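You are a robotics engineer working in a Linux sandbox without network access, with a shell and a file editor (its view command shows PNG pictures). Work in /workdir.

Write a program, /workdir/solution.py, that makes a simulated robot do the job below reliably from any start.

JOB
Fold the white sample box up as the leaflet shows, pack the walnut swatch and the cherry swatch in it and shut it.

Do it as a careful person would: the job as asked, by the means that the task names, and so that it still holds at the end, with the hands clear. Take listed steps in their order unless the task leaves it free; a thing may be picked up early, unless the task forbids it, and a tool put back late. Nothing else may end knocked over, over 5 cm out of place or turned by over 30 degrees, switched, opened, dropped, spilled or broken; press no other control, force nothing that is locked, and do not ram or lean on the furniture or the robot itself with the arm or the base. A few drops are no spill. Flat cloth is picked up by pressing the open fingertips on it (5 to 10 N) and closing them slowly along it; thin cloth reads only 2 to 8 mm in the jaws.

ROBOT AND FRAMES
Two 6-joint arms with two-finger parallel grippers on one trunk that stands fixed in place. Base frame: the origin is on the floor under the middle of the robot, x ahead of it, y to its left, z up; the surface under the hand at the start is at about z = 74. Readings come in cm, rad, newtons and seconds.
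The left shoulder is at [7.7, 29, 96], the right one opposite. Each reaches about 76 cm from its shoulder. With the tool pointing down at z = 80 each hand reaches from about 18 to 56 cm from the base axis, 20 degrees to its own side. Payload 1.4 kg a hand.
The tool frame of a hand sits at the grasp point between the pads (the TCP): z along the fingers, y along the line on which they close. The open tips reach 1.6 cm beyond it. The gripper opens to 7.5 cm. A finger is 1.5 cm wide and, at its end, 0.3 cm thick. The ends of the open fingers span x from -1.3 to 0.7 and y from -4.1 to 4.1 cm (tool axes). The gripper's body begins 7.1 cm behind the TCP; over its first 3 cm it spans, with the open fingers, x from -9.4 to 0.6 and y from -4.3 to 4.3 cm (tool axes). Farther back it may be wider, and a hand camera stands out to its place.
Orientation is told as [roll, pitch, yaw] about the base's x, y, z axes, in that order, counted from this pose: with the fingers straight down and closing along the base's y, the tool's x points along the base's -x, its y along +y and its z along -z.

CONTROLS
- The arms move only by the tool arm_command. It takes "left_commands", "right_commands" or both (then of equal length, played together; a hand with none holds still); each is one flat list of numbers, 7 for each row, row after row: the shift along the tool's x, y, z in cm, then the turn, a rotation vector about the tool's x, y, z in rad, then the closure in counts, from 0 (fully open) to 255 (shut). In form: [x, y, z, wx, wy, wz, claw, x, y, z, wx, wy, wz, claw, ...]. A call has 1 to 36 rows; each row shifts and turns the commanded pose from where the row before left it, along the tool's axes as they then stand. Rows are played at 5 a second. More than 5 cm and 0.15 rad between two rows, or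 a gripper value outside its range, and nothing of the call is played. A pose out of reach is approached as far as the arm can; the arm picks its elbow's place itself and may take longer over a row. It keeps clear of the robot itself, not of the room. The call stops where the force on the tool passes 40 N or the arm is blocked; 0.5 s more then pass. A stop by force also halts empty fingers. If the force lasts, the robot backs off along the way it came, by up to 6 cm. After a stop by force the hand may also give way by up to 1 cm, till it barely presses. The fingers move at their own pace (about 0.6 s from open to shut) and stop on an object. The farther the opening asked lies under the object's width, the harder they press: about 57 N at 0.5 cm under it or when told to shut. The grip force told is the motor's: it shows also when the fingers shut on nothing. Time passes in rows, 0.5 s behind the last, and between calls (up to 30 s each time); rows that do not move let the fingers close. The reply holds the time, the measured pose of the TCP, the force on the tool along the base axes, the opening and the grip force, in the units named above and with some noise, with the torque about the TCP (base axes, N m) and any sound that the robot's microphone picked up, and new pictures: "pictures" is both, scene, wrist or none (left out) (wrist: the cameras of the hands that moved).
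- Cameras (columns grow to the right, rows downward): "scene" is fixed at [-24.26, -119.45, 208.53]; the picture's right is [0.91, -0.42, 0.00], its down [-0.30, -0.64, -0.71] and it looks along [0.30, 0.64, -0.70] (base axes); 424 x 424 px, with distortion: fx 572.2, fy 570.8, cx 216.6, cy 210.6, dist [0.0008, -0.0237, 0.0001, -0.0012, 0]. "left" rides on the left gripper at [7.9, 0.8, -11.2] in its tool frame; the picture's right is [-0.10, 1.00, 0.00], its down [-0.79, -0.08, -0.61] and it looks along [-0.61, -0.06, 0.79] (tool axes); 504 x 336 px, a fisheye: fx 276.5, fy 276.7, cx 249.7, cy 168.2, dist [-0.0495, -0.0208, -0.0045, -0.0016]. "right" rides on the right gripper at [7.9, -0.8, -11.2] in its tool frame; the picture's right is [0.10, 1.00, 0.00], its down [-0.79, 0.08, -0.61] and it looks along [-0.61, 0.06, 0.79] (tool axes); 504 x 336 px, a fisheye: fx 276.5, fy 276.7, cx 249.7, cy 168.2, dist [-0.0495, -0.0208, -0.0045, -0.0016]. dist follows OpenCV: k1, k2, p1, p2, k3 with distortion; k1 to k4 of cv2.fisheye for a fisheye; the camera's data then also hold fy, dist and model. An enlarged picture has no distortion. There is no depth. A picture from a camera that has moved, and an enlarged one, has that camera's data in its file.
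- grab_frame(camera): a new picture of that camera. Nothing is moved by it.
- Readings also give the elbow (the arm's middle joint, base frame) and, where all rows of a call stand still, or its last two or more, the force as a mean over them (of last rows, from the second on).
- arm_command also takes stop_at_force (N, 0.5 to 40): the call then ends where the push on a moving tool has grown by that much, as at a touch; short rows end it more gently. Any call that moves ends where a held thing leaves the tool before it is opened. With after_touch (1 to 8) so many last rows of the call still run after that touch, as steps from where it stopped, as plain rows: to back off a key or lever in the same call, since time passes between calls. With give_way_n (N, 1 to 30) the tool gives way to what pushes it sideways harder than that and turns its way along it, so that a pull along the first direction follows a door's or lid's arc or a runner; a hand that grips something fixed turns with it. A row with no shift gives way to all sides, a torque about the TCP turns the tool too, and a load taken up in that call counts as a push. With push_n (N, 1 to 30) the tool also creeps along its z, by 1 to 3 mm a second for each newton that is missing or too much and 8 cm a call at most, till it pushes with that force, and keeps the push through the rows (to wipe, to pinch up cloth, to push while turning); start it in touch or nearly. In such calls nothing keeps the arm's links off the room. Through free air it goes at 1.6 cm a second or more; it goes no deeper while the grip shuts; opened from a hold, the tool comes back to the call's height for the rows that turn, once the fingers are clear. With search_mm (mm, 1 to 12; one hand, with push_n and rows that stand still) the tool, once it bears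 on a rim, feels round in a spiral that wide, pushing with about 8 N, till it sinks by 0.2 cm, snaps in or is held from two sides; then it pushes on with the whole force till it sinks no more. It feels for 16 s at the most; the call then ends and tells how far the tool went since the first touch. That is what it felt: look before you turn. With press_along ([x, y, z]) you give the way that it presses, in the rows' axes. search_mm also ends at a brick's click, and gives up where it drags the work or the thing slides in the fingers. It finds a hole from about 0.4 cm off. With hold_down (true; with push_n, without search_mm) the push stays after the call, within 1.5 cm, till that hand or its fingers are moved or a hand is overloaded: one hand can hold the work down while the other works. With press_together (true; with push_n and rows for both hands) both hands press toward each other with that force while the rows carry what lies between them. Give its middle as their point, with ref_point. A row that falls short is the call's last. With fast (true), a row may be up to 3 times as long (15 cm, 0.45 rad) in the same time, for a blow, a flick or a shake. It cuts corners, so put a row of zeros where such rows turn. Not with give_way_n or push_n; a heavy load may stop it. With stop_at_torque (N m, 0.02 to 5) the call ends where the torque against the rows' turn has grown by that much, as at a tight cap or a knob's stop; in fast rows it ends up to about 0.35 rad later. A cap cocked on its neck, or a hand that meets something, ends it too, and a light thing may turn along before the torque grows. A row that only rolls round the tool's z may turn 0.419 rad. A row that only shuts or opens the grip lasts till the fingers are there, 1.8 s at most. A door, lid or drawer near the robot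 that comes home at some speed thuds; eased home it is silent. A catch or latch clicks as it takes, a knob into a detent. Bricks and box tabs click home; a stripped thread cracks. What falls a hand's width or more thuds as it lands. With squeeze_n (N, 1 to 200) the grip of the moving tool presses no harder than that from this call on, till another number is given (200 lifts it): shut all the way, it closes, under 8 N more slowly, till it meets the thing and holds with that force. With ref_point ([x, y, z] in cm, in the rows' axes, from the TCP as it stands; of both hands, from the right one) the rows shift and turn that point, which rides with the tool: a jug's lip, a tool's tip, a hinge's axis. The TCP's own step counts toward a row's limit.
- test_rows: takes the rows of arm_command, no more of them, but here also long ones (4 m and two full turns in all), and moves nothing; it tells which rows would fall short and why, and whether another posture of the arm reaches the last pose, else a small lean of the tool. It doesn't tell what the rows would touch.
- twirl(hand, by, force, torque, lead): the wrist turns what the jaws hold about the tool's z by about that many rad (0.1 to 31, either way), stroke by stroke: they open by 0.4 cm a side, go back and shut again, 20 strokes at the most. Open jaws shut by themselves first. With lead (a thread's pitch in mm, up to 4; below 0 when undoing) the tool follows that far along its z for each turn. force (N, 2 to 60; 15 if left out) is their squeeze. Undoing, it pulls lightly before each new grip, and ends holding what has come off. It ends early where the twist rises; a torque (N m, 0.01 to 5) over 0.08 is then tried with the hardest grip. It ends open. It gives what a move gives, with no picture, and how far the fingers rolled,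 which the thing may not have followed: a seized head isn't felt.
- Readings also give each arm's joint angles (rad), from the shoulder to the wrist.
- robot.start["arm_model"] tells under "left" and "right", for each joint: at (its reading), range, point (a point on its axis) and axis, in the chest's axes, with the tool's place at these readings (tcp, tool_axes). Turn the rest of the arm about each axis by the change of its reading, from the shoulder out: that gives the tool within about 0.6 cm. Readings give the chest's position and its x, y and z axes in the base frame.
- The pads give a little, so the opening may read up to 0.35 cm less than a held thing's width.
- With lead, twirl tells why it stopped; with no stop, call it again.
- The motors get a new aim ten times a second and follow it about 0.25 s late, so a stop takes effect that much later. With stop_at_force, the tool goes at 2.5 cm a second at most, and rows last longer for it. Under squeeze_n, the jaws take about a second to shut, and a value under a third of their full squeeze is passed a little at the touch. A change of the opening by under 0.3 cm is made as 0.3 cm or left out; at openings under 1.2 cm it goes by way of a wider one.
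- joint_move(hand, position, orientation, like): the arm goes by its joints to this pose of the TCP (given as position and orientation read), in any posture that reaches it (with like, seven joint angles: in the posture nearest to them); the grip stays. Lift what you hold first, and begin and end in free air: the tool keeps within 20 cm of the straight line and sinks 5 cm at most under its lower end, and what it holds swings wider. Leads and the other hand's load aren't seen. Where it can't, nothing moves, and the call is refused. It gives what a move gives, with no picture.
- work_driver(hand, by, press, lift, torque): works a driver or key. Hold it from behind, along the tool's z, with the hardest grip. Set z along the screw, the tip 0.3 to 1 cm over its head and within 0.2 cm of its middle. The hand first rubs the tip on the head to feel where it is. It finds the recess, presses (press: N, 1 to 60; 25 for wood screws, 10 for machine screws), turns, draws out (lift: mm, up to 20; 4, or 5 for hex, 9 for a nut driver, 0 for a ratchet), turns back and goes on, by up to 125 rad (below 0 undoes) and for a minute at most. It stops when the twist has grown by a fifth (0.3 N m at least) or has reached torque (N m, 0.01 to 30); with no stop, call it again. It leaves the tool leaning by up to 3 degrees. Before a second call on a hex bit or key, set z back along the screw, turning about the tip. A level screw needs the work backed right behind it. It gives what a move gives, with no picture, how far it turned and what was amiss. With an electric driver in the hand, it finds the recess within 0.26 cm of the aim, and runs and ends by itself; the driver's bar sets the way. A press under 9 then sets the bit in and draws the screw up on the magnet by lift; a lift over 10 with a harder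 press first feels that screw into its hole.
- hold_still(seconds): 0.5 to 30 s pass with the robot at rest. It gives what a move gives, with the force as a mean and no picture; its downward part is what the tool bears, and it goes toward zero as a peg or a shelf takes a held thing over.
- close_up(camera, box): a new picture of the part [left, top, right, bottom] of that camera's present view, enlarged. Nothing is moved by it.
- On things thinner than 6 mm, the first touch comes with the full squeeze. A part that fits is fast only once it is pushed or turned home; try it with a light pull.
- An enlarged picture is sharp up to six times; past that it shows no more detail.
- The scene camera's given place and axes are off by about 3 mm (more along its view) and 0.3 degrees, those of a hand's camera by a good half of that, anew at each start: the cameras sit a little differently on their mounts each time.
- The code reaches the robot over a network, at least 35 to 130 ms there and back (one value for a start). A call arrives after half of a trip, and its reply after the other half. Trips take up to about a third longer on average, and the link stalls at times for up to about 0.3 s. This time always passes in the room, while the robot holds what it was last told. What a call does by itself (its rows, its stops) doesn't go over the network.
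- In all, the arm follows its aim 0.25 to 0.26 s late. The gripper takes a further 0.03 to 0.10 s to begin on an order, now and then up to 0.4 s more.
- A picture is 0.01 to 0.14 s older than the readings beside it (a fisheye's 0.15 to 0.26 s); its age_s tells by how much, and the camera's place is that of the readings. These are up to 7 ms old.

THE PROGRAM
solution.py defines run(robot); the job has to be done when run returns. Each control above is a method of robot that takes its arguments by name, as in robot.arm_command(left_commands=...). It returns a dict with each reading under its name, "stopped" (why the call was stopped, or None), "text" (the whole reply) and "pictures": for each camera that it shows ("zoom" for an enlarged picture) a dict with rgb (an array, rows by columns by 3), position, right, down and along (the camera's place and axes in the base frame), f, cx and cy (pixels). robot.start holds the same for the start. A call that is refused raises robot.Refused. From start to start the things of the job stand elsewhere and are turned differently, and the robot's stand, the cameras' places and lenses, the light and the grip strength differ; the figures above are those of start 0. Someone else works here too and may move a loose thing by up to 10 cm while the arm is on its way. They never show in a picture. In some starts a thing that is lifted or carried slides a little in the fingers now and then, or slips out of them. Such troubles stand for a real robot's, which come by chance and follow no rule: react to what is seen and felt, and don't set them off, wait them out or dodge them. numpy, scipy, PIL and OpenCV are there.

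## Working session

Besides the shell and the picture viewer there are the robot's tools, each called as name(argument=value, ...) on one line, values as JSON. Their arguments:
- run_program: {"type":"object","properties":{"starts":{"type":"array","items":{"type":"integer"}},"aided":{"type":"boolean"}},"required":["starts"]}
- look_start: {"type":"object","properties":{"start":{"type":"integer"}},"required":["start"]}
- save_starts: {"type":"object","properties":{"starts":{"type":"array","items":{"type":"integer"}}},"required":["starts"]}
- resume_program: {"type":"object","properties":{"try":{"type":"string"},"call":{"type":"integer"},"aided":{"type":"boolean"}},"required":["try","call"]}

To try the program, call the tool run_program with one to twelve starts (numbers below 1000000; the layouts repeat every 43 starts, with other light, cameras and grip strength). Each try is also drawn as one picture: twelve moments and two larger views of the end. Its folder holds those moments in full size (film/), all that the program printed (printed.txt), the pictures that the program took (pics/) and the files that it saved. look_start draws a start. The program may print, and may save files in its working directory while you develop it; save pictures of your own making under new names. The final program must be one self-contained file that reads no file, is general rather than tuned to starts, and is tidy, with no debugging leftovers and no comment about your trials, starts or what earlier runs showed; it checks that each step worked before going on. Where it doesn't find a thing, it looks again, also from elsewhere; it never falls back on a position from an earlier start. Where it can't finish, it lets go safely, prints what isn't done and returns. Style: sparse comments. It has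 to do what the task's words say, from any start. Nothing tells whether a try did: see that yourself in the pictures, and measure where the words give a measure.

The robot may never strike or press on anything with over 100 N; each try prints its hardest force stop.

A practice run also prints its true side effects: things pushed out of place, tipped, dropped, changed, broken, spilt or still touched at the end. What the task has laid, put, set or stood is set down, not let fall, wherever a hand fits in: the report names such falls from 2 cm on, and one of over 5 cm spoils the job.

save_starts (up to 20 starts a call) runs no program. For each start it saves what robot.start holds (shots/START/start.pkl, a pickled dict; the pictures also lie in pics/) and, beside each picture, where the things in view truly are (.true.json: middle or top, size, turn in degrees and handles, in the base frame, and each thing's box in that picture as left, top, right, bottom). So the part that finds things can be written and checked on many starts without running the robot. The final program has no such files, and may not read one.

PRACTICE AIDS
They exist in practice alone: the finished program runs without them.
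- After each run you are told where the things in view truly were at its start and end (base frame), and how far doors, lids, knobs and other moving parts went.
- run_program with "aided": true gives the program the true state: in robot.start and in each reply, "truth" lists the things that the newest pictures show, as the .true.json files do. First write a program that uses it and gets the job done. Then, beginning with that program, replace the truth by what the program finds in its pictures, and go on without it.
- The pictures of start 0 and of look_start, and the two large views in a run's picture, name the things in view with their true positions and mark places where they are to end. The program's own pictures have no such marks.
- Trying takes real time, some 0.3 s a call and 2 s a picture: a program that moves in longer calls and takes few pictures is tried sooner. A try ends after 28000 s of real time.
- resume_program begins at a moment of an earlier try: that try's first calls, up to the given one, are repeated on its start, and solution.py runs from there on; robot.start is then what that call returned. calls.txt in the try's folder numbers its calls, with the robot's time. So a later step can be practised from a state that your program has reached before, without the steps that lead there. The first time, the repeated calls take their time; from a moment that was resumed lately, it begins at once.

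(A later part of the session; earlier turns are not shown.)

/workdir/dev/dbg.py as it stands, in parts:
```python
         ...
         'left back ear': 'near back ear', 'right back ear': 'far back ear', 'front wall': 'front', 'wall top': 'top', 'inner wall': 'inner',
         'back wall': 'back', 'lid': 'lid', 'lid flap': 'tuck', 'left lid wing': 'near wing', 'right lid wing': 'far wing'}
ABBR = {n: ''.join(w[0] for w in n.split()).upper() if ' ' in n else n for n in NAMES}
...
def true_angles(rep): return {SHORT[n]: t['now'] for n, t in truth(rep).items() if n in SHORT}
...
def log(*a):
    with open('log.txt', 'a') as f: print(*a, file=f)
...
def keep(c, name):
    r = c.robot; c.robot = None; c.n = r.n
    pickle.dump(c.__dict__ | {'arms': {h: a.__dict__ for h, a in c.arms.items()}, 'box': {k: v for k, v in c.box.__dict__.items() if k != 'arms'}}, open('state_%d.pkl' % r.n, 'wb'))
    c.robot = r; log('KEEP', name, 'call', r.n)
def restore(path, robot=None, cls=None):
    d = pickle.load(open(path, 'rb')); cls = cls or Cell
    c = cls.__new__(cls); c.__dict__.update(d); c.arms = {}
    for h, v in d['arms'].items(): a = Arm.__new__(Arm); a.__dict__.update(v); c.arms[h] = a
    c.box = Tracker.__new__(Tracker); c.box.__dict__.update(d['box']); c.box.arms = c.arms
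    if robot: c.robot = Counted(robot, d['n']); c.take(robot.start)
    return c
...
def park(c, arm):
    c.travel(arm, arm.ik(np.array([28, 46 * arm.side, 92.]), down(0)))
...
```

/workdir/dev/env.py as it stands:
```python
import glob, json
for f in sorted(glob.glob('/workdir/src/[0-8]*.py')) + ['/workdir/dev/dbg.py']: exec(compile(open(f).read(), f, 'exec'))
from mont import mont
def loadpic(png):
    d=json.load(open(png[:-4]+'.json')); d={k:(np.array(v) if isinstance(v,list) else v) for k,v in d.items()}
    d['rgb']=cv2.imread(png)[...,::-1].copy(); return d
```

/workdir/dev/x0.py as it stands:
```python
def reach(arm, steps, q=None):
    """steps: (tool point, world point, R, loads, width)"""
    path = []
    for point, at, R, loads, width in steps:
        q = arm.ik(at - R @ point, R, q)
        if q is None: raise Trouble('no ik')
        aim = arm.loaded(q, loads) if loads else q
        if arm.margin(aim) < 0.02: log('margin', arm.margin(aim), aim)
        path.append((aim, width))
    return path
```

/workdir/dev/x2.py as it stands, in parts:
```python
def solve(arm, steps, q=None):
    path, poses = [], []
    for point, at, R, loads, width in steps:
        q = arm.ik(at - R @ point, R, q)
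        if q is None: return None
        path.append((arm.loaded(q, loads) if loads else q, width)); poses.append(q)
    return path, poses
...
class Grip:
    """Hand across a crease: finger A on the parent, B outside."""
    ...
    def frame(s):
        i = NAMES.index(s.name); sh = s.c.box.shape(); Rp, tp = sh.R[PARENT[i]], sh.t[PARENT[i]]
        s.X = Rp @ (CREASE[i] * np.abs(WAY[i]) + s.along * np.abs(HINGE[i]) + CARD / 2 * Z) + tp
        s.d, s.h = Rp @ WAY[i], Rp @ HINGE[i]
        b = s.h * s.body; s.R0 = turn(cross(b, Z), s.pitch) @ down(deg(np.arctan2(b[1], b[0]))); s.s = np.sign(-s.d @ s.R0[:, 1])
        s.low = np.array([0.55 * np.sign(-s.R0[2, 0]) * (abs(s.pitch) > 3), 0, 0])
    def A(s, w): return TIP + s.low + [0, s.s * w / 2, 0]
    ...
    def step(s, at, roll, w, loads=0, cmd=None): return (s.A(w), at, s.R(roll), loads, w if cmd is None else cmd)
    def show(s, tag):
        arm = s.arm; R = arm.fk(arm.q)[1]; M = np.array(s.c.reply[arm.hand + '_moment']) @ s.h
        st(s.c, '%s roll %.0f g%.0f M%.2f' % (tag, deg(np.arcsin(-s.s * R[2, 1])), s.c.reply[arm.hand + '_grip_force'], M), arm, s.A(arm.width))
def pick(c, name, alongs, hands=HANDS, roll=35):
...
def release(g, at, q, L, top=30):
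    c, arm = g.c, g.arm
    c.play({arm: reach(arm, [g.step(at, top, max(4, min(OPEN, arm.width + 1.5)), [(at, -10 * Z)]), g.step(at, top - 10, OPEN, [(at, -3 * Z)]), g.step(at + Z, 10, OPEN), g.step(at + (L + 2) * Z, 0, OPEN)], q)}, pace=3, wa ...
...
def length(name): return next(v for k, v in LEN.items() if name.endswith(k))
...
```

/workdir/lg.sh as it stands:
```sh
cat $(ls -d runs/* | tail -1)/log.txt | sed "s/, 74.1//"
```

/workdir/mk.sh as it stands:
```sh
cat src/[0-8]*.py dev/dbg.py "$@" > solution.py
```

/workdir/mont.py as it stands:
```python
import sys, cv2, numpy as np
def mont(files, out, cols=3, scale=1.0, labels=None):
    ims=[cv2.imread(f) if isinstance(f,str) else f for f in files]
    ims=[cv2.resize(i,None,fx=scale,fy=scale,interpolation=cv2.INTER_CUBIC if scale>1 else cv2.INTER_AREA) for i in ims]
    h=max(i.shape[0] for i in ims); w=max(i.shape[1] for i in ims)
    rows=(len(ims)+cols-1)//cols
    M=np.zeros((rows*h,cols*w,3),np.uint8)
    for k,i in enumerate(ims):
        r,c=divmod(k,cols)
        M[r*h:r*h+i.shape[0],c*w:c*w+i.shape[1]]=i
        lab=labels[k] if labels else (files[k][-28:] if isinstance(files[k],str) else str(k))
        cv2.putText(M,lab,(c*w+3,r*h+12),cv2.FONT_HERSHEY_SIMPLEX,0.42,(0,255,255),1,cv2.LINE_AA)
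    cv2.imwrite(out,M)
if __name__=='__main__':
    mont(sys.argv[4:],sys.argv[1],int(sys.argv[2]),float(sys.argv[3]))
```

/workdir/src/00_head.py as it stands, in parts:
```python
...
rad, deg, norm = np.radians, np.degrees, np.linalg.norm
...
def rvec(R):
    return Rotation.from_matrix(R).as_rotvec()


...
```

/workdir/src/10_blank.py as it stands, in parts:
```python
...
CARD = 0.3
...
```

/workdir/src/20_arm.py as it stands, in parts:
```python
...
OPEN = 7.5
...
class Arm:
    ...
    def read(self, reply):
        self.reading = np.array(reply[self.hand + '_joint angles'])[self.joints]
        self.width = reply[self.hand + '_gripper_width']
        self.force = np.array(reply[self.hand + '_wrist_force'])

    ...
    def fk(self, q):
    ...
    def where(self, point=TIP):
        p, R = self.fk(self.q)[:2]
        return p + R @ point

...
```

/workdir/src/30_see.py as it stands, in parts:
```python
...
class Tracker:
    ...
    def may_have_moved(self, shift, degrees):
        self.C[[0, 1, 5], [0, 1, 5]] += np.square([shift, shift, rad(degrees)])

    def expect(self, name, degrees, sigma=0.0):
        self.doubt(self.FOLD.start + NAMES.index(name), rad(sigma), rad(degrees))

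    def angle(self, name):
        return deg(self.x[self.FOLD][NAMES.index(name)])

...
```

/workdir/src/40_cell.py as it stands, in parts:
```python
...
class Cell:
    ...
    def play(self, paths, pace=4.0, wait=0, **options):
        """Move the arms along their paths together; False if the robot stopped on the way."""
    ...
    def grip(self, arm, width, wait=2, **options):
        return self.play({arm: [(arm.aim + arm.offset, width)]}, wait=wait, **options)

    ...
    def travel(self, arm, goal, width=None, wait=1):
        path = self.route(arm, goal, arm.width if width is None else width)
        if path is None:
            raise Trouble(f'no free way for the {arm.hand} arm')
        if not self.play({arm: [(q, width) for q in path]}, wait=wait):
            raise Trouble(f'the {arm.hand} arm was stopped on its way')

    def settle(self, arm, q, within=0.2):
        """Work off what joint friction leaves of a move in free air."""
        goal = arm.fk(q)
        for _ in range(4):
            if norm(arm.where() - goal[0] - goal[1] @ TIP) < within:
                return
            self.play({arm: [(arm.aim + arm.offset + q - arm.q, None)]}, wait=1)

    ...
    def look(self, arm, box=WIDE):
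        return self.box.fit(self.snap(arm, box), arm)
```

resume_program(try="016_start11", call=12, aided=true)

```text
start 11: the program ran to its end; ended at 102 s after 43 calls; force stops 0; side effects: none; picture: runs/030_start11/film.png
truly, at the start (base frame, cm): white sample box middle [41.9, 12.7, 74.1], turned -3.0 degrees; walnut swatch middle [37.3, -25.7, 74.8], turned -38.0 degrees; white sample box inside top [41.9, 12.9, 74.3], turned -3.0 degrees; cherry swatch middle [58.8, -20.7, 74.8], turned 63.0 degrees; white sample box left side middle [29.9, 13.2, 74.1], turned to 0.0 degrees (shut 90.0, open 0.0); white sample box left front ear middle [29.5, 2.5, 74.1], turned to -0.0 degrees (shut 90.0, open 0.0); white sample box left back ear middle [30.4, 23.7, 74.1], turned to 0.0 degrees (shut 90.0, open 0.0); white sample box front wall middle [41.5, 2.2, 74.1], turned to -0.0 degrees (shut 90.0, open 0.0); white sample box back wall middle [42.4, 23.2, 74.1], turned to -0.0 degrees (shut 90.0, open 0.0); white sample box wall top middle [41.3, -0.5, 74.1], turned to -0.0 degrees (shut 90.0, open 0.0); white sample box inner wall middle [41.2, -3.2, 74.1], turned to 0.0 degrees (shut 90.0, open 0.0); white sample box left lid wing middle [31.9, 34.0, 74.1], turned to 0.0 degrees (shut 90.0, open 0.0); white sample box right side middle [53.9, 12.1, 74.1], turned to 0.0 degrees (shut 90.0, open 0.0); white sample box lid middle [42.8, 33.2, 74.1], turned to 0.0 degrees (shut 90.0, open 0.0); white sample box right front ear middle [53.4, 1.4, 74.1], turned to -0.0 degrees (shut 90.0, open 0.0); white sample box right back ear middle [54.4, 22.6, 74.1], turned to 0.0 degrees (shut 90.0, open 0.0)
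truly, at the end (base frame, cm): white sample box middle [41.3, 12.7, 74.2], turned -3.0 degrees; walnut swatch middle [37.3, -25.7, 74.8], turned -38.0 degrees; white sample box inside top [41.3, 12.9, 74.3], turned -3.0 degrees; cherry swatch middle [58.8, -20.7, 74.8], turned 63.0 degrees; white sample box lid flap middle [42.8, 42.7, 74.6], turned to 14.2 degrees (shut 90.0, open 0.0); white sample box lid middle [42.3, 33.2, 74.1], turned to 0.0 degrees (shut 90.0, open 0.0); white sample box left lid wing middle [31.3, 34.1, 74.2], turned to 2.4 degrees (shut 90.0, open 0.0); white sample box right lid wing middle [53.3, 33.0, 74.2], turned to 0.1 degrees (shut 90.0, open 0.0); white sample box back wall middle [41.8, 23.2, 74.2], turned to -0.0 degrees (shut 90.0, open 0.0); white sample box left back ear middle [29.8, 23.8, 74.3], turned to 0.4 degrees (shut 90.0, open 0.0); white sample box right back ear middle [53.8, 22.6, 74.2], turned to 0.0 degrees (shut 90.0, open 0.0); white sample box left side middle [29.3, 13.3, 74.3], turned to 2.7 degrees (shut 90.0, open 0.0); white sample box right side middle [53.3, 12.1, 74.2], turned to 0.0 degrees (shut 90.0, open 0.0); leaflet middle [75.8, 30.8, 87.3], turned -84.0 degrees; white sample box front wall middle [40.8, 2.2, 74.2], turned to 0.1 degrees (shut 90.0, open 0.0); white sample box left front ear middle [28.8, 2.6, 74.3], turned to 0.0 degrees (shut 90.0, open 0.0)
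truly, parts that move: white sample box left side turns from 90 (shut) to 0 (open) degrees: 0 at the start, 0 to 13.8 on the way, 2.7 at the end; white sample box left front ear turns from 90 (shut) to 0 (open) degrees: -0 at the start, -0 to -0 on the way, 0 at the end; white sample box left back ear turns from 90 (shut) to 0 (open) degrees: 0 at the start, 0 to 0.4 on the way, 0.4 at the end; white sample box front wall turns from 90 (shut) to 0 (open) degrees: -0 at the start, -0 to 0.1 on the way, 0.1 at the end; white sample box back wall turns from 90 (shut) to 0 (open) degrees: -0 at the start, -0.1 to 0.1 on the way, -0 at the end; white sample box wall top turns from 90 (shut) to 0 (open) degrees: -0 at the start, -0 to -0 on the way, -0 at the end; white sample box inner wall turns from 90 (shut) to 0 (open) degrees: 0 at the start, 0 to 0 on the way, -0 at the end; white sample box left lid wing turns from 90 (shut) to 0 (open) degrees: 0 at the start, 0 to 14 on the way, 2.4 at the end
```

```bash
cd /workdir; sh lg.sh
```

```text
pick near side left -1 0 0 1.47
{}
look 0.97
#18 down roll -2 g0 M-0.75 l [-8.2 -0.1  0.3] w7.20 F[ 0  0 22]  (41.9, 12.7, -3.0, 0)
#19 shut roll -3 g12 M-0.54 l [-8.4 -0.2  0.3] w6.10 F[ 0  0 21]  (41.7, 12.7, -3.0, 0)
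   0 roll -0.1 th 3.2 w 6.10 g 11.1 M -0.69 Fz 17 Fd 0 a 1.18 zA 0.26 zB 0.25 edge 0.26
   4 roll 3.3 th 7.9 w 6.06 g 9.5 M -0.68 Fz 16 Fd 1 a 1.17 zA 0.28 zB 0.63 edge 0.65
   8 roll 8.2 th 13.8 w 5.73 g 8.7 M -0.71 Fz 17 Fd 0 a 0.93 zA 0.31 zB 1.12 edge 1.13
  12 roll 11.7 th 2.6 w 3.33 g 0.0 M -0.32 Fz 16 Fd -1 a 0.17 zA 0.25 zB 0.92 edge 0.21
#24 free roll 1 g0 M0.02 l [-8.4 -0.1  2.2] w7.49 F[ 1 -1  0] NS=3 (41.4, 12.5, -3.0, 0)
pick near wing left 1 0 19 1.99
{'mode': 1}
look 0.99
#29 down roll -2 g0 M-0.67 l [-8.1 19.1  0.2] w6.27 F[ 0  0 21] NS=3 (41.4, 12.5, 74.2, -3.0, 0)
#30 shut roll -3 g10 M-0.60 l [-8.2 19.2  0.2] w4.99 F[ 0 -1 20] NS=3 (41.3, 12.6, 74.2, -3.0, 0)
   0 roll -0.4 th 3.7 w 4.98 g 10.1 M -0.54 Fz 15 Fd -1 a 0.93 zA 0.19 zB 0.16 edge 0.25
   4 roll 3.7 th 8.9 w 4.96 g 8.6 M -0.60 Fz 16 Fd 1 a 0.91 zA 0.18 zB 0.50 edge 0.60
   8 roll 7.7 th 14.0 w 4.80 g 8.2 M -0.62 Fz 17 Fd 0 a 0.85 zA 0.22 zB 0.86 edge 0.94
  12 roll 12.0 th 2.4 w 4.35 g 0.0 M -0.35 Fz 18 Fd -0 a 0.58 zA 0.21 zB 1.12 edge 0.16
#35 free roll 0 g0 M0.02 l [-8.1 19.2  2.2] w7.47 F[2 0 0] NS=3 NW=2 (41.3, 12.6, 74.2, -3.0, 0)
pick tuck left 1 0 -4 7.30
{'S': 18, 'P': 22, 'a': 0.7}
look 0.92
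#43 down roll -2 g0 M-0.77 l [-3.6 27.8  0.4] w5.38 F[ 2  1 26] NS=3 NW=2 (41.3, 12.6, 74.2, -3.0, 0)
#44 shut roll -3 g17 M-0.54 l [-3.5 27.9  0.4] w4.30 F[ 1  1 25] NS=3 NW=2 (41.3, 12.7, 74.2, -3.0, 0)
   0 roll -0.6 th 2.9 w 4.29 g 16.2 M -0.65 Fz 22 Fd 0 a 0.34 zA 0.34 zB 0.29 edge 0.20
   4 roll 3.0 th 7.0 w 4.29 g 15.8 M -0.62 Fz 22 Fd 0 a 0.32 zA 0.32 zB 0.54 edge 0.47
   8 roll 6.9 th 11.6 w 4.26 g 13.5 M -0.67 Fz 24 Fd -1 a 0.37 zA 0.34 zB 0.85 edge 0.78
  12 roll 10.7 th 16.1 w 4.22 g 15.2 M -0.67 Fz 23 Fd 1 a 0.41 zA 0.32 zB 1.11 edge 1.07
  16 roll 16.1 th 19.7 w 3.58 g 15.3 M -0.48 Fz 21 Fd 0 a -0.19 zA 0.42 zB 1.42 edge 1.30
  20 roll 19.8 th 23.3 w 3.58 g 15.7 M -0.48 Fz 21 Fd -1 a -0.20 zA 0.39 zB 1.60 edge 1.53
  24 roll 23.2 th 26.7 w 3.57 g 15.7 M -0.48 Fz 22 Fd 1 a -0.18 zA 0.41 zB 1.82 edge 1.74
  28 roll 27.6 th 31.1 w 3.55 g 15.5 M -0.40 Fz 22 Fd 1 a -0.12 zA 0.38 zB 2.03 edge 2.00
  32 roll 31.2 th 34.7 w 3.55 g 15.9 M -0.38 Fz 20 Fd 1 a -0.13 zA 0.45 zB 2.29 edge 2.20
  36 roll 35.7 th 39.0 w 3.55 g 15.1 M -0.38 Fz 21 Fd 2 a -0.13 zA 0.44 zB 2.51 edge 2.44
#55 free roll 0 g0 M0.03 l [-3.5 27.8  4. ] w7.50 F[-2  0  0] tuck=14 NS=3 NW=2 (41.3, 12.7, 74.2, -3.0, 0)
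KEEP bitten call 55
```

```bash
cd /workdir
cat >> dev/x2.py <<'E'
def cycle(g, goal, top=40, P=22, hold=0):
    c, arm = g.c, g.arm; L = length(g.name); th0 = c.box.angle(g.name); th = rad(th0); g.frame()
    out, hgt = L * np.cos(th) + CARD / 2 * np.sin(th), L * np.sin(th)
    kind = 0 if th0 < 8 else 1 if th0 < 31 else 2
    a = (0.6, min(2.7, OPEN - out - 0.45), min(OPEN - out - 0.1, L - 0.5))[kind]
    w = min(OPEN, a + out + 0.8); gap = max(0, 0.9 - (w - a - out)); r0 = -2.5 if kind < 2 else 2
    q = reach(arm, [g.step(g.X - (a - gap) * g.d + (hgt + 1.5) * Z, r0, w)])[0][0]
    c.travel(arm, q, w, wait=1)
    c.box.may_have_moved(0.4, 1); sh = c.look(arm); g.frame(); log('look %.2f' % sh, 'angle %.1f' % c.box.angle(g.name))
    at = g.X - a * g.d + CARD / 2 * Z
    path = reach(arm, [g.step(at + gap * g.d + 0.9 * Z, r0, w), g.step(at + 0.7 * Z, r0, w)], q); q = path[-1][0]
    c.play({arm: path}, pace=3); c.settle(arm, q)
    c.play({arm: reach(arm, [g.step(at, r0, w), g.step(at, r0, w, [(at, -P * Z), (at + w * g.d, -(4, 2, 0)[kind] * Z)])], q)}, pace=2)
    if kind < 2: c.grip(arm, 0, wait=1, squeeze_n=(18, 12)[kind]); g.show('shut')
    w0 = arm.width + 0.1; at = arm.where(g.A(arm.width)); at[2] = g.X[2] + CARD / 2
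    a = (g.X - at) @ g.d; steps = []
    if kind == 2: top = min(top, 33)
    for f in np.linspace(0, 1, 6)[1:]:
        phi = rad(r0 + f * (top - r0)); psi = np.arcsin(min(0.85, (hgt + a * np.sin(phi)) / L)); w = min(w0, a * np.cos(phi) + L * np.cos(psi))
        if kind == 2: w = max(OPEN + f * (a / np.cos(rad(top)) + 0.5 - OPEN), (w - 0.15) * (psi < 1))
        steps.append(g.step(at, deg(phi), w, [(at, -(P + 3) * Z), (at + w * g.d, 3 * Z)], 0 if kind < 2 else w))
    if kind == 2:
        end = a * np.sin(rad(188 - goal)) / np.sin(rad(188 - goal + top))
        steps += [g.step(at, top, x, [(at, -(P + 3) * Z), (at + x * g.d, 3 * Z)]) for x in np.linspace(w, end, 6)[1:]]
    c.play({arm: reach(arm, steps, q)}, pace=3, wait=hold if kind == 2 else 0, **({'squeeze_n': 25} if kind == 2 else {})); g.show('up')
    peak = true_angles(c.reply).get(g.name, 90)
    release(g, at, q, L * np.sin(rad(min(90, 0.6 * peak))), top)
    c.box.expect(g.name, true_angles(c.reply).get(g.name, 20), 2)
E
cat > dev/e15.py <<'E'
def run(robot):
    c = restore('/workdir/runs/016_start11/state_12.pkl', robot)
    park(c, c.arms['right'])
    for name, alongs, top in (('far side', (0, 3, 6), 42), ('near side', (-3, 0, 3), 36)):
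        g = pick(c, name, alongs, ['left'], top - 3)
        for k in range(6):
            cycle(g, 143, top, hold=15)
            if c.box.angle(name) > 76: break
    keep(c, 'sides')
E
sh mk.sh dev/x0.py dev/x2.py dev/e15.py;  python3 - 016_start11/state_12.pkl < dev/dry.py; cat /tmp/dry/log.txt | tail -5
```

```text
31
lines;
pick near side left -1 0 0 1.47
look 0.00 angle 0.0
#60 shut roll 9 g0 M0.00 l [-17.3   0.9  -3.4] w0.00 F[ 0  0 -1]  (41.9, 12.7, 74.1, -3.0, 0)
#61 up roll 17 g0 M0.00 l [-8.  -2.1 -7.8] w0.00 F[ 0  0 -1]  (41.9, 12.7, 74.1, -3.0, 0)
#62 free roll -0 g0 M0.00 l [-17.3   0.9   2.3] w7.50 F[ 0  0 -1]  (41.9, 12.7, 74.1, -3.0, 0)Traceback (most recent call last):
  File "<stdin>", line 35, in <module>
  File "/workdir/solution.py", line 864, in run
    cycle(g, 143, top, hold=15)
    ~~~~~^^^^^^^^^^^^^^^^^^^^^^
  File "/workdir/solution.py", line 837, in cycle
    c.travel(arm, q, w, wait=1)
    ~~~~~~~~^^^^^^^^^^^^^^^^^^^
  File "/workdir/solution.py", line 602, in travel
    raise Trouble(f'no free way for the {arm.hand} arm')
<run_path>.Trouble: no free way for the left arm
```

resume_program(try="016_start11", call=12, aided=true)

```text
start 11: the program ran to its end; ended at 242 s after 113 calls; force stops 1, the hardest at 40 N; side effects: none; picture: runs/031_start11/film.png
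truly, at the start (base frame, cm): white sample box middle [41.9, 12.7, 74.1], turned -3.0 degrees; walnut swatch middle [37.3, -25.7, 74.8], turned -38.0 degrees; white sample box inside top [41.9, 12.9, 74.3], turned -3.0 degrees; cherry swatch middle [58.8, -20.7, 74.8], turned 63.0 degrees; white sample box left side middle [29.9, 13.2, 74.1], turned to 0.0 degrees (shut 90.0, open 0.0); white sample box left front ear middle [29.5, 2.5, 74.1], turned to -0.0 degrees (shut 90.0, open 0.0); white sample box left back ear middle [30.4, 23.7, 74.1], turned to 0.0 degrees (shut 90.0, open 0.0); white sample box front wall middle [41.5, 2.2, 74.1], turned to -0.0 degrees (shut 90.0, open 0.0); white sample box back wall middle [42.4, 23.2, 74.1], turned to -0.0 degrees (shut 90.0, open 0.0); white sample box wall top middle [41.3, -0.5, 74.1], turned to -0.0 degrees (shut 90.0, open 0.0); white sample box inner wall middle [41.2, -3.2, 74.1], turned to 0.0 degrees (shut 90.0, open 0.0); white sample box left lid wing middle [31.9, 34.0, 74.1], turned to 0.0 degrees (shut 90.0, open 0.0); white sample box right side middle [53.9, 12.1, 74.1], turned to 0.0 degrees (shut 90.0, open 0.0); white sample box lid middle [42.8, 33.2, 74.1], turned to 0.0 degrees (shut 90.0, open 0.0); white sample box right front ear middle [53.4, 1.4, 74.1], turned to -0.0 degrees (shut 90.0, open 0.0); white sample box right back ear middle [54.4, 22.6, 74.1], turned to 0.0 degrees (shut 90.0, open 0.0)
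truly, at the end (base frame, cm): white sample box middle [35.5, 12.8, 74.1], turned -5.0 degrees; walnut swatch middle [37.3, -25.7, 74.8], turned -38.0 degrees; white sample box inside top [35.5, 12.9, 74.3], turned -5.0 degrees; cherry swatch middle [58.8, -20.7, 74.8], turned 63.0 degrees; white sample box left side middle [23.5, 13.9, 74.2], turned to 0.3 degrees (shut 90.0, open 0.0); white sample box left front ear middle [22.5, 3.2, 74.2], turned to 0.4 degrees (shut 90.0, open 0.0); white sample box left back ear middle [24.5, 24.3, 74.2], turned to 0.7 degrees (shut 90.0, open 0.0); white sample box front wall middle [34.5, 2.3, 74.2], turned to 0.7 degrees (shut 90.0, open 0.0); white sample box back wall middle [36.5, 23.3, 74.2], turned to 0.1 degrees (shut 90.0, open 0.0); white sample box wall top middle [34.2, -0.4, 74.2], turned to -0.1 degrees (shut 90.0, open 0.0); white sample box inner wall middle [34.0, -3.0, 74.2], turned to -0.1 degrees (shut 90.0, open 0.0); white sample box right side middle [46.1, 11.8, 76.3], turned to 63.7 degrees (shut 90.0, open 0.0); white sample box left lid wing middle [26.5, 34.5, 74.2], turned to 0.0 degrees (shut 90.0, open 0.0); white sample box right front ear middle [45.1, 1.1, 76.3], turned to -0.0 degrees (shut 90.0, open 0.0); white sample box right back ear middle [47.1, 22.2, 76.3], turned to 0.2 degrees (shut 90.0, open 0.0); white sample box lid middle [37.4, 33.2, 74.2], turned to -0.1 degrees (shut 90.0, open 0.0)
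truly, parts that move: white sample box left side turns from 90 (shut) to 0 (open) degrees: 0 at the start, -0.2 to 0.4 on the way, 0.3 at the end; white sample box left front ear turns from 90 (shut) to 0 (open) degrees: -0 at the start, -0 to 0.6 on the way, 0.4 at the end; white sample box left back ear turns from 90 (shut) to 0 (open) degrees: 0 at the start, 0 to 0.7 on the way, 0.7 at the end; white sample box front wall turns from 90 (shut) to 0 (open) degrees: -0 at the start, -0 to 1.1 on the way, 0.7 at the end; white sample box back wall turns from 90 (shut) to 0 (open) degrees: -0 at the start, -0 to 0.4 on the way, 0.1 at the end; white sample box wall top turns from 90 (shut) to 0 (open) degrees: -0 at the start, -0.1 to -0 on the way, -0.1 at the end; white sample box inner wall turns from 90 (shut) to 0 (open) degrees: 0 at the start, -0.1 to 0 on the way, -0.1 at the end; white sample box left lid wing turns from 90 (shut) to 0 (open) degrees: 0 at the start, 0 to 0 on the way, 0 at the end
```

```bash
cd /workdir; sh lg.sh
```

```text
pick far side left 1 0 3 3.46
look 0.91 angle 0.0
#22 shut roll -2 g15 M-0.40 l [9.6 2.8 0.4] w4.99 F[-1 -1 25]  (42.1, 12.7, -3.0, 0)
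   !! stopped in row 7 (left hand): the arm was blocked (hand on something outside); the commanded pose is now the measured one
#23 up roll 41 g0 M0.08 l [10.   2.7  0.7] w3.74 F[0 0 0] FS=16 (42.0, 12.7, -2.0, 0)
#24 free roll -2 g0 M0.04 l [9.1 2.5 2.6] w7.50 F[-2  1  0] FS=16 (41.7, 12.8, -3.0, 0)
look 0.90 angle 16.3
#33 shut roll -2 g13 M-0.84 l [8.  2.7 0.3] w6.34 F[ 1 -1 26] FS=16 (41.9, 12.8, -3.0, 0)
   !! stopped in row 6 (left hand): the arm was blocked; the commanded pose is now the measured one
#34 up roll 43 g0 M0.01 l [9.1 2.7 0.9] w3.66 F[ 0 -2  0] FS=33 (40.9, 12.9, -3.0, 0)
#35 free roll -2 g0 M0.04 l [7.3 2.3 3.5] w7.50 F[-5  2  0] FS=33 (40.4, 12.9, 74.2, -4.0, 0)
look 0.91 angle 33.8
   !! stopped in row 25 (left hand): the arm was blocked (hand on something outside); the commanded pose is now the measured one
#43 up roll 36 g3 M-0.10 l [7.1 2.6 1.2] w2.75 F[-2  0  6] FS=81 (38.0, 13.1, -4.0, 0)
#44 free roll -4 g0 M0.01 l [4.5 2.5 5. ] w7.49 F[-4  1  0] FS=65 (37.0, 13.1, -5.0, 0)
look 0.12 angle 64.9
   !! stopped in row 25 (left hand): the arm was blocked (hand on something outside); the commanded pose is now the measured one
#53 up roll 35 g2 M0.08 l [5.6 2.8 0.8] w3.70 F[2 0 2] FS=65 (36.9, 13.3, -4.0, 0)
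#54 free roll -3 g0 M0.03 l [3.5 2.6 4.7] w7.50 F[-2  0 -1] FS=65 (36.2, 13.2, -5.0, 0)
look 0.17 angle 64.7
   !! stopped in row 25 (left hand): the arm was blocked (hand on something outside); the commanded pose is now the measured one
#63 up roll 35 g2 M-0.09 l [5.7 2.5 0.7] w3.66 F[ 3 -1  1] FS=65 (37.1, 13.0, 74.2, -4.0, 0)
#64 free roll -3 g0 M-0.00 l [3.9 2.3 4.6] w7.50 F[-1  0  0] FS=65 (36.5, 13.0, -5.0, 0)
look 0.18 angle 64.6
   !! stopped in row 25 (left hand): the arm was blocked (hand on something outside); the commanded pose is now the measured one
#73 up roll 35 g0 M0.03 l [5.9 2.5 0.8] w3.57 F[1 0 0] FS=64 (37.4, 12.9, -4.0, 0)
#74 free roll -3 g0 M-0.01 l [3.6 2.4 4.5] w7.50 F[-2  1  1] FS=64 (36.8, 13.0, 74.2, -5.0, 0)
pick near side left -1 -15 3 1.43
look 0.13 angle 0.0
#80 shut roll 0 g6 M-0.03 l [-12.8   2.7   0.3] w0.48 F[ 3  0 26] FS=64 (36.7, 13.0, -5.0, 0)
#81 up roll 36 g24 M0.14 l [-13.    2.8   0.5] w0.00 F[ 1  0 24] FS=64 (36.7, 12.9, -5.0, 0)
#82 free roll 5 g0 M0.00 l [-14.1   2.9   2.1] w7.50 F[ 1  0 -1] FS=64 (36.4, 13.0, 74.2, -5.0, 0)
look 0.12 angle 0.4
#88 shut roll 0 g4 M-0.09 l [-12.7   2.7   0.3] w0.86 F[ 4 -1 27] FS=64 (36.3, 12.9, -5.0, 0)
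#89 up roll 35 g43 M0.14 l [-13.1   2.6   0.5] w0.00 F[ 2  1 24] FS=64 (36.2, 12.9, -5.0, 0)
#90 free roll 5 g0 M0.04 l [-14.    2.9   2.1] w7.46 F[ 1 -1  0] FS=64 (36.0, 13.0, -5.0, 0)
look 0.11 angle 0.4
#96 shut roll 0 g6 M-0.11 l [-12.4   2.9   0.2] w1.14 F[ 3  0 24] FS=64 (36.0, 13.0, -5.0, 0)
#97 up roll 35 g0 M0.10 l [-12.9   2.7   0.5] w0.00 F[ 1  0 23] FS=64 (35.9, 12.9, -5.0, 0)
#98 free roll 4 g0 M0.00 l [-13.8   3.2   2.1] w7.50 F[ 1 -1 -2] FS=64 (35.8, 13.0, -5.0, 0)
look 0.10 angle 0.5
   !! stopped in row 2 (left hand): the force on the tool passed its limit at 40 N (the readings are from after the stop); the commanded pose is now the measured one
#106 shut roll 1 g0 M-0.04 l [-13.2   3.3   0.5] w0.03 F[1 0 0] FS=64 (35.6, 12.9, -5.0, 0)
#107 up roll 36 g0 M0.16 l [-13.2   3.    0.5] w0.00 F[-2  1 24] FS=64 (35.6, 12.9, -5.0, 0)
#108 free roll 1 g0 M0.02 l [-13.5   2.6   1.5] w7.47 F[ 1  0 -1] FS=64 (35.6, 12.9, -5.0, 0)
look 0.09 angle 0.5
#114 shut roll 0 g8 M-0.01 l [-12.1   2.4   0.1] w1.63 F[ 0  0 30] FS=64 (35.6, 12.9, -5.0, 0)
#115 up roll 35 g36 M0.11 l [-12.5   2.5   0.4] w0.00 F[-1  3 22] FS=64 (35.6, 12.9, -5.0, 0)
#116 free roll 2 g0 M0.03 l [-12.5   1.7   1.5] w7.50 F[ 0 -1  0] FS=64 (35.6, 12.8, -5.0, 0)
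look 0.09 angle 0.4
#123 shut roll 1 g9 M-0.01 l [-12.2   1.1   0.1] w1.39 F[ 0 -1 32] FS=64 (35.6, 12.8, -5.0, 0)
#124 up roll 35 g27 M0.12 l [-12.6   1.    0.4] w0.00 F[-1  3 22] FS=64 (35.5, 12.8, -5.0, 0)
#125 free roll 1 g0 M0.04 l [-12.4   0.5   1.5] w7.49 F[ 1 -2  0] FS=64 (35.5, 12.8, -5.0, 0)
KEEP sides call 125
```

```bash
cd /workdir
python3 - <<'E'
exec(open('dev/env.py').read()); exec(open('dev/x0.py').read()); exec(open('dev/x2.py').read())
c=restore('runs/016_start11/state_12.pkl'); L=c.arms['left']
def rep(tag,name,along,body,pitch,roll,P,a,w):
    g=Grip(c,L,name,along,body,pitch); at=g.X-a*g.d
    (path,qs)=solve(L,[g.step(at,roll,w,[(at,-(P+3)*Z),(at+w*g.d,3*Z)])]); aim,q=path[0][0],qs[0]
    p,R=L.fk(aim)[:2]; p0,R0=L.fk(q)[:2]
    print(tag,name,roll,P,'pos %.1f rot %.2f'%(norm(p-p0),norm(rvec(R@R0.T))),aim-q)
rep('blk','far side',3,1,0,42,22,0,4.7); rep('blk?','far side',3,1,0,35,22,0,4.7);rep('blk','far side',3,1,0,33,22,3.5,3.5)
rep('ok','far side',3,1,0,40,18,0.3,4.7); rep('ok','tuck',-4,1,0,36,22,0,3.8); rep('ok','near side',0,-1,0,30,25,4,3); rep('ok','near side',0,-1,0,35,22,2,5);rep('ok','far wing',19,1,0,40,14,2,5)
E
```

```text
blk far side 42 22 pos 15.9 rot 0.49 [ 0.    0.13  0.08  0.26 -0.15  0.07]
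blk? far side 35 22 pos 14.8 rot 0.44 [ 0.    0.13  0.08  0.21 -0.15  0.06]
blk far side 33 22 pos 13.5 rot 0.42 [ 0.    0.12  0.07  0.2  -0.16  0.06]
ok far side 40 18 pos 12.7 rot 0.38 [ 0.    0.11  0.06  0.2  -0.12  0.06]
ok tuck 36 22 pos 6.7 rot 0.22 [ 0.    0.09  0.04 -0.08 -0.21  0.06]
ok near side 30 25 pos 8.4 rot 0.20 [ 0.    0.11  0.03 -0.32 -0.01 -0.06]
ok near side 35 22 pos 7.8 rot 0.20 [ 0.    0.09  0.03 -0.3  -0.   -0.06]
ok far wing 40 14 pos 10.3 rot 0.33 [ 0.    0.08  0.05  0.2  -0.06  0.04]
```

```bash
cd /workdir
python3 - <<'E'
s=open('dev/x2.py').read()
s=s.replace("def cycle(g, goal, top=40, P=22, hold=0):","def cycle(g, goal, top=40, hold=0):")
s=s.replace("    a = (0.6, min(2.7,","    P, P1 = ((21, 13), (17, 13), (16, 15))[kind]\n    a = (0.6, min(2.7,")
s=s.replace("squeeze_n=(18, 12)[kind]","squeeze_n=(17, 10)[kind]")
s=s.replace("steps.append(g.step(at, deg(phi), w, [(at, -(P + 3) * Z), (at + w * g.d, 3 * Z)], 0 if kind < 2 else w))","steps.append(g.step(at, deg(phi), w, [(at, -(np.interp(f, [0.3, 1], [P, P1]) + 3) * Z), (at + w * g.d, 3 * Z)], 0 if kind < 2 else w))")
s=s.replace("steps += [g.step(at, top, x, [(at, -(P + 3) * Z)","steps += [g.step(at, top, x, [(at, -(P1 + 3) * Z)")
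s=s.replace("log('look %.2f' % sh, 'angle %.1f' % c.box.angle(g.name))","log('look %.2f' % sh, 'angle %.1f' % c.box.angle(g.name))\n    assert sh > 0.6 or DRY")
s=s.replace("    peak = true_angles","    assert not c.reply['stopped']\n    peak = true_angles")
s="DRY = 'dry' in os.getcwd()\n"+s
open('dev/x2.py','w').write(s)
E
sed -n 13,35p runs/031_start11/calls.txt | tr '\n' ';'
sh mk.sh dev/x0.py dev/x2.py dev/e15.py
```

```text
13 28.8 s arm_command;14 33.1 s arm_command;15 33.2 s close_up;16 34.4 s arm_command;17 35.4 s arm_command;18 36.4 s arm_command;19 37.5 s arm_command;20 38.5 s arm_command;21 40.5 s arm_command;22 46.4 s arm_command;23 48.9 s arm_command;24 52.1 s arm_command;25 53.2 s arm_command;26 53.4 s close_up;27 54.5 s arm_command;28 55.6 s arm_command;29 56.6 s arm_command;30 57.6 s arm_command;31 58.6 s arm_command;32 60.9 s arm_command;33 66.7 s arm_command;34 69.5 s arm_command;35 73.0 s arm_command;
```

resume_program(try="016_start11", call=12, aided=true)

```text
start 11: the program crashed; ended at 141 s after 61 calls; force stops 0; side effects: none; picture: runs/032_start11/film.png
truly, at the start (base frame, cm): white sample box middle [41.9, 12.7, 74.1], turned -3.0 degrees; walnut swatch middle [37.3, -25.7, 74.8], turned -38.0 degrees; white sample box inside top [41.9, 12.9, 74.3], turned -3.0 degrees; cherry swatch middle [58.8, -20.7, 74.8], turned 63.0 degrees; white sample box left side middle [29.9, 13.2, 74.1], turned to 0.0 degrees (shut 90.0, open 0.0); white sample box left front ear middle [29.5, 2.5, 74.1], turned to -0.0 degrees (shut 90.0, open 0.0); white sample box left back ear middle [30.4, 23.7, 74.1], turned to 0.0 degrees (shut 90.0, open 0.0); white sample box front wall middle [41.5, 2.2, 74.1], turned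 to -0.0 degrees (shut 90.0, open 0.0); white sample box back wall middle [42.4, 23.2, 74.1], turned to -0.0 degrees (shut 90.0, open 0.0); white sample box wall top middle [41.3, -0.5, 74.1], turned to -0.0 degrees (shut 90.0, open 0.0); white sample box inner wall middle [41.2, -3.2, 74.1], turned to 0.0 degrees (shut 90.0, open 0.0); white sample box left lid wing middle [31.9, 34.0, 74.1], turned to 0.0 degrees (shut 90.0, open 0.0); white sample box right side middle [53.9, 12.1, 74.1], turned to 0.0 degrees (shut 90.0, open 0.0); white sample box lid middle [42.8, 33.2, 74.1], turned to 0.0 degrees (shut 90.0, open 0.0); white sample box right front ear middle [53.4, 1.4, 74.1], turned to -0.0 degrees (shut 90.0, open 0.0); white sample box right back ear middle [54.4, 22.6, 74.1], turned to 0.0 degrees (shut 90.0, open 0.0)
truly, at the end (base frame, cm): white sample box middle [35.0, 13.4, 74.1], turned -8.0 degrees; walnut swatch middle [37.3, -25.7, 74.8], turned -38.0 degrees; white sample box inside top [35.0, 13.6, 74.3], turned -8.0 degrees; cherry swatch middle [58.8, -20.7, 74.8], turned 63.0 degrees; white sample box left side middle [23.1, 15.2, 74.2], turned to 0.3 degrees (shut 90.0, open 0.0); white sample box left back ear middle [24.7, 25.5, 74.2], turned to 0.3 degrees (shut 90.0, open 0.0); white sample box back wall middle [36.5, 23.8, 74.1], turned to 0.0 degrees (shut 90.0, open 0.0); white sample box left front ear middle [21.6, 4.5, 74.2], turned to 0.2 degrees (shut 90.0, open 0.0); white sample box front wall middle [33.5, 3.0, 74.2], turned to 0.4 degrees (shut 90.0, open 0.0); white sample box wall top middle [33.1, 0.3, 74.2], turned to -0.0 degrees (shut 90.0, open 0.0); white sample box left lid wing middle [27.1, 35.6, 74.2], turned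 to 0.0 degrees (shut 90.0, open 0.0); white sample box inner wall middle [32.7, -2.3, 74.2], turned to 0.0 degrees (shut 90.0, open 0.0); white sample box lid middle [38.0, 33.7, 74.1], turned to -0.0 degrees (shut 90.0, open 0.0); white sample box right side middle [46.5, 11.7, 75.5], turned to 34.2 degrees (shut 90.0, open 0.0); white sample box right back ear middle [48.0, 22.1, 75.5], turned to 0.2 degrees (shut 90.0, open 0.0); white sample box right front ear middle [44.9, 1.1, 75.5], turned to 0.0 degrees (shut 90.0, open 0.0)
truly, parts that move: white sample box left side turns from 90 (shut) to 0 (open) degrees: 0 at the start, 0 to 0.3 on the way, 0.3 at the end; white sample box left front ear turns from 90 (shut) to 0 (open) degrees: -0 at the start, -0 to 0.4 on the way, 0.2 at the end; white sample box left back ear turns from 90 (shut) to 0 (open) degrees: 0 at the start, 0 to 0.3 on the way, 0.3 at the end; white sample box front wall turns from 90 (shut) to 0 (open) degrees: -0 at the start, -0 to 0.5 on the way, 0.4 at the end; white sample box back wall turns from 90 (shut) to 0 (open) degrees: -0 at the start, -0 to 0.2 on the way, 0 at the end; white sample box wall top turns from 90 (shut) to 0 (open) degrees: -0 at the start, -0.1 to -0 on the way, -0 at the end; white sample box inner wall turns from 90 (shut) to 0 (open) degrees: 0 at the start, 0 to 0 on the way, 0 at the end; white sample box left lid wing turns from 90 (shut) to 0 (open) degrees: 0 at the start, 0 to 0 on the way, 0 at the end
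Traceback (most recent call last):
  File "solution.py", line 868, in run
    cycle(g, 143, top, hold=15)
    ~~~~~^^^^^^^^^^^^^^^^^^^^^^
  File "solution.py", line 841, in cycle
    assert sh > 0.6 or DRY
           ^^^^^^^^^^^^^^^
AssertionError
```

```bash
cd /workdir; sh lg.sh
```

```text
pick far side left 1 0 3 3.46
look 0.91 angle 0.0
#21 shut roll -2 g12 M-0.73 l [9.7 2.7 0.5] w5.06 F[ 0 -1 25]  (42.2, 12.7, -3.0, 0)
#22 up roll 41 g0 M0.04 l [10.1  2.5  0.5] w2.13 F[1 0 9] FS=8 (42.1, 12.6, -3.0, 0)
#23 free roll 0 g0 M0.03 l [9.7 2.6 2.9] w7.50 F[-2  1  0] FS=8 (41.8, 12.6, 74.2, -3.0, 0)
look 0.92 angle 8.5
#30 shut roll -2 g11 M-0.61 l [8.1 2.6 0.4] w6.43 F[-1  0 19] FS=9 (42.0, 12.6, -3.0, 0)
#31 up roll 42 g0 M-0.06 l [8.5 2.4 0.6] w4.46 F[ 1 -1 11] FS=16 (41.9, 12.6, -3.0, 0)
#32 free roll 1 g0 M0.02 l [8.3 2.3 3.4] w7.50 F[-3  1  0] FS=16 (41.8, 12.6, -4.0, 0)
look 0.89 angle 15.5
#40 shut roll -2 g8 M-0.68 l [7.9 2.8 0.4] w6.66 F[ 1 -1 19] FS=16 (42.1, 12.5, -3.0, 0)
#41 up roll 42 g0 M0.00 l [8.2 2.4 0.5] w4.50 F[0 0 9] FS=24 (41.6, 12.5, -4.0, 0)
#42 free roll 0 g0 M0.03 l [8.2 2.6 3.9] w7.49 F[-3  2  0] FS=24 (41.4, 12.6, -4.0, 0)
look 0.96 angle 23.1
#49 shut roll -2 g8 M-0.39 l [7.7 2.6 0.3] w6.54 F[-2  1 20] FS=23 (41.6, 12.5, -4.0, 0)
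#50 up roll 42 g7 M-0.16 l [8.3 2.2 0.5] w4.24 F[ 2  0 11] FS=49 (39.8, 12.7, -5.0, 0)
#51 free roll 1 g0 M0.02 l [7.8 2.4 5. ] w7.50 F[-3  1 -1] FS=30 (39.4, 12.8, -6.0, 0)
look 0.95 angle 30.5
#60 shut roll -2 g7 M-0.55 l [8.  2.7 0.4] w6.06 F[-2  0 18] FS=30 (39.8, 12.8, -6.0, 0)
#61 up roll 42 g14 M-0.17 l [8.7 2.2 0.8] w3.97 F[-1  1 13] FS=66 (38.3, 12.9, -6.0, 0)
#62 free roll 0 g0 M0.01 l [8.2 2.5 5.8] w7.50 F[-3  1  0] FS=34 (38.0, 13.0, -7.0, 0)
look 0.87 angle 34.7
#70 up roll 37 g21 M-0.23 l [8.  2.  1.5] w3.17 F[ 2  1 17] FS=61 (35.8, 13.2, -8.0, 0)
#71 free roll 1 g0 M0.01 l [6.5 2.4 5.7] w7.49 F[-3  0  1] FS=34 (35.0, 13.4, -8.0, 0)
pick near side left -1 -28 3 1.14
look 0.06 angle 0.0
```

```bash
cd /workdir
ls shots/38 shots/38/pics; python3 - <<'E'
import json,glob
t=json.load(open(glob.glob('shots/38/pics/*scene*.true.json')[0]))
print(type(t)); 
for x in (t if isinstance(t,list) else t['things'] if 'things' in t else [t])[:16]: print(str(x)[:230])
E
which python3; python3 -c "import matplotlib; print(matplotlib.__version__)"
```

```text
shots/38:
pics
start.pkl

shots/38/pics:
000_left.json
000_left.png
000_left.true.json
000_right.json
000_right.png
000_right.true.json
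000_scene.json
000_scene.png
000_scene.true.json
<class 'dict'>
{'name': 'white sample box', 'centre': [28.4, 12.0, 74.1], 'size': [19.3, 16.3, 0.3], 'yaw': -16.0, 'tilt': 0, 'foot_top_z': [74.0, 74.3], 'box': [122, 216, 237, 328]}
{'name': 'walnut swatch', 'centre': [23.8, -9.5, 74.8], 'size': [11.0, 4.8, 1.7], 'yaw': -25.0, 'tilt': 0, 'foot_top_z': [74.0, 75.7], 'box': [288, 257, 328, 299]}
{'name': 'white sample box inside', 'top': [28.5, 12.2, 74.3], 'size': [16.6, 12.6], 'yaw': -16.0}
{'name': 'cherry swatch', 'centre': [37.6, -14.1, 74.8], 'size': [11.0, 4.8, 1.7], 'yaw': -27.0, 'tilt': 0, 'foot_top_z': [74.0, 75.7], 'box': [298, 187, 343, 249]}
{'name': 'white sample box right back ear', 'centre': [42.8, 18.8, 74.1], 'handles': [[43.0, 20.9, 74.1]], 'moves': 'turns', 'axis': [0.96, -0.27, 0.0], 'pivot': [42.2, 16.3, 74.1], 'now': 0.0, 'shut_open': [90.0, 0.0], 'box': [13
{'name': 'white sample box back wall', 'centre': [31.3, 22.2, 74.1], 'moves': 'turns', 'axis': [0.96, -0.27, 0.0], 'pivot': [30.7, 19.9, 74.1], 'now': -0.0, 'shut_open': [90.0, 0.0], 'box': [96, 213, 151, 317]}
{'name': 'white sample box right side', 'centre': [40.0, 8.8, 74.1], 'moves': 'turns', 'axis': [-0.27, -0.96, 0.0], 'pivot': [37.7, 9.4, 74.1], 'now': 0.0, 'shut_open': [90.0, 0.0], 'box': [153, 195, 240, 234]}
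{'name': 'white sample box right front ear', 'centre': [37.0, -1.6, 74.1], 'handles': [[36.0, -3.6, 74.1]], 'moves': 'turns', 'axis': [-0.96, 0.27, 0.0], 'pivot': [37.9, 1.2, 74.1], 'now': -0.0, 'shut_open': [90.0, 0.0], 'box': [2
{'name': 'white sample box inner wall', 'centre': [24.1, -3.2, 74.1], 'handles': [[23.7, -4.7, 74.1]], 'moves': 'turns', 'axis': [-0.96, 0.27, 0.0], 'pivot': [24.7, -1.0, 74.1], 'now': 0.0, 'shut_open': [90.0, 0.0], 'box': [253, 2
{'name': 'white sample box wall top', 'centre': [24.8, -0.7, 74.1], 'moves': 'turns', 'axis': [-0.96, 0.27, 0.0], 'pivot': [24.9, -0.3, 74.1], 'now': -0.0, 'shut_open': [90.0, 0.0], 'box': [249, 241, 266, 309]}
{'name': 'white sample box front wall', 'centre': [25.6, 1.9, 74.1], 'moves': 'turns', 'axis': [-0.96, 0.27, 0.0], 'pivot': [26.2, 4.2, 74.1], 'now': -0.0, 'shut_open': [90.0, 0.0], 'box': [219, 234, 263, 317]}
{'name': 'white sample box right lid wing', 'centre': [44.7, 29.1, 74.1], 'handles': [[46.2, 29.8, 74.1]], 'moves': 'turns', 'axis': [-0.27, -0.96, 0.0], 'pivot': [42.9, 29.3, 74.1], 'now': 0.0, 'shut_open': [90.0, 0.0], 'box': [6
{'name': 'white sample box lid', 'centre': [34.0, 31.8, 74.1], 'moves': 'turns', 'axis': [0.96, -0.27, 0.0], 'pivot': [31.9, 24.4, 74.1], 'now': 0.0, 'shut_open': [90.0, 0.0], 'box': [58, 202, 125, 309]}
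{'name': 'leaflet', 'centre': [59.6, 9.4, 87.3], 'size': [42.0, 19.3, 26.5], 'yaw': -81.0, 'tilt': 0, 'foot_top_z': [74.0, 100.5], 'box': [46, -5, 303, 186]}
{'name': 'white sample box left back ear', 'centre': [19.7, 25.4, 74.1], 'handles': [[21.2, 27.1, 74.1]], 'moves': 'turns', 'axis': [0.96, -0.27, 0.0], 'pivot': [18.9, 22.9, 74.1], 'now': 0.0, 'shut_open': [90.0, 0.0], 'box': [88,
{'name': 'white sample box left side', 'centre': [16.9, 15.3, 74.1], 'moves': 'turns', 'axis': [0.27, 0.96, 0.0], 'pivot': [19.1, 14.7, 74.1], 'now': 0.0, 'shut_open': [90.0, 0.0], 'box': [121, 317, 171, 331]}
/bin/python3Traceback (most recent call last):
  File "<string>", line 1, in <module>
    import matplotlib; print(matplotlib.__version__)
    ^^^^^^^^^^^^^^^^^
ModuleNotFoundError: No module named 'matplotlib'
```

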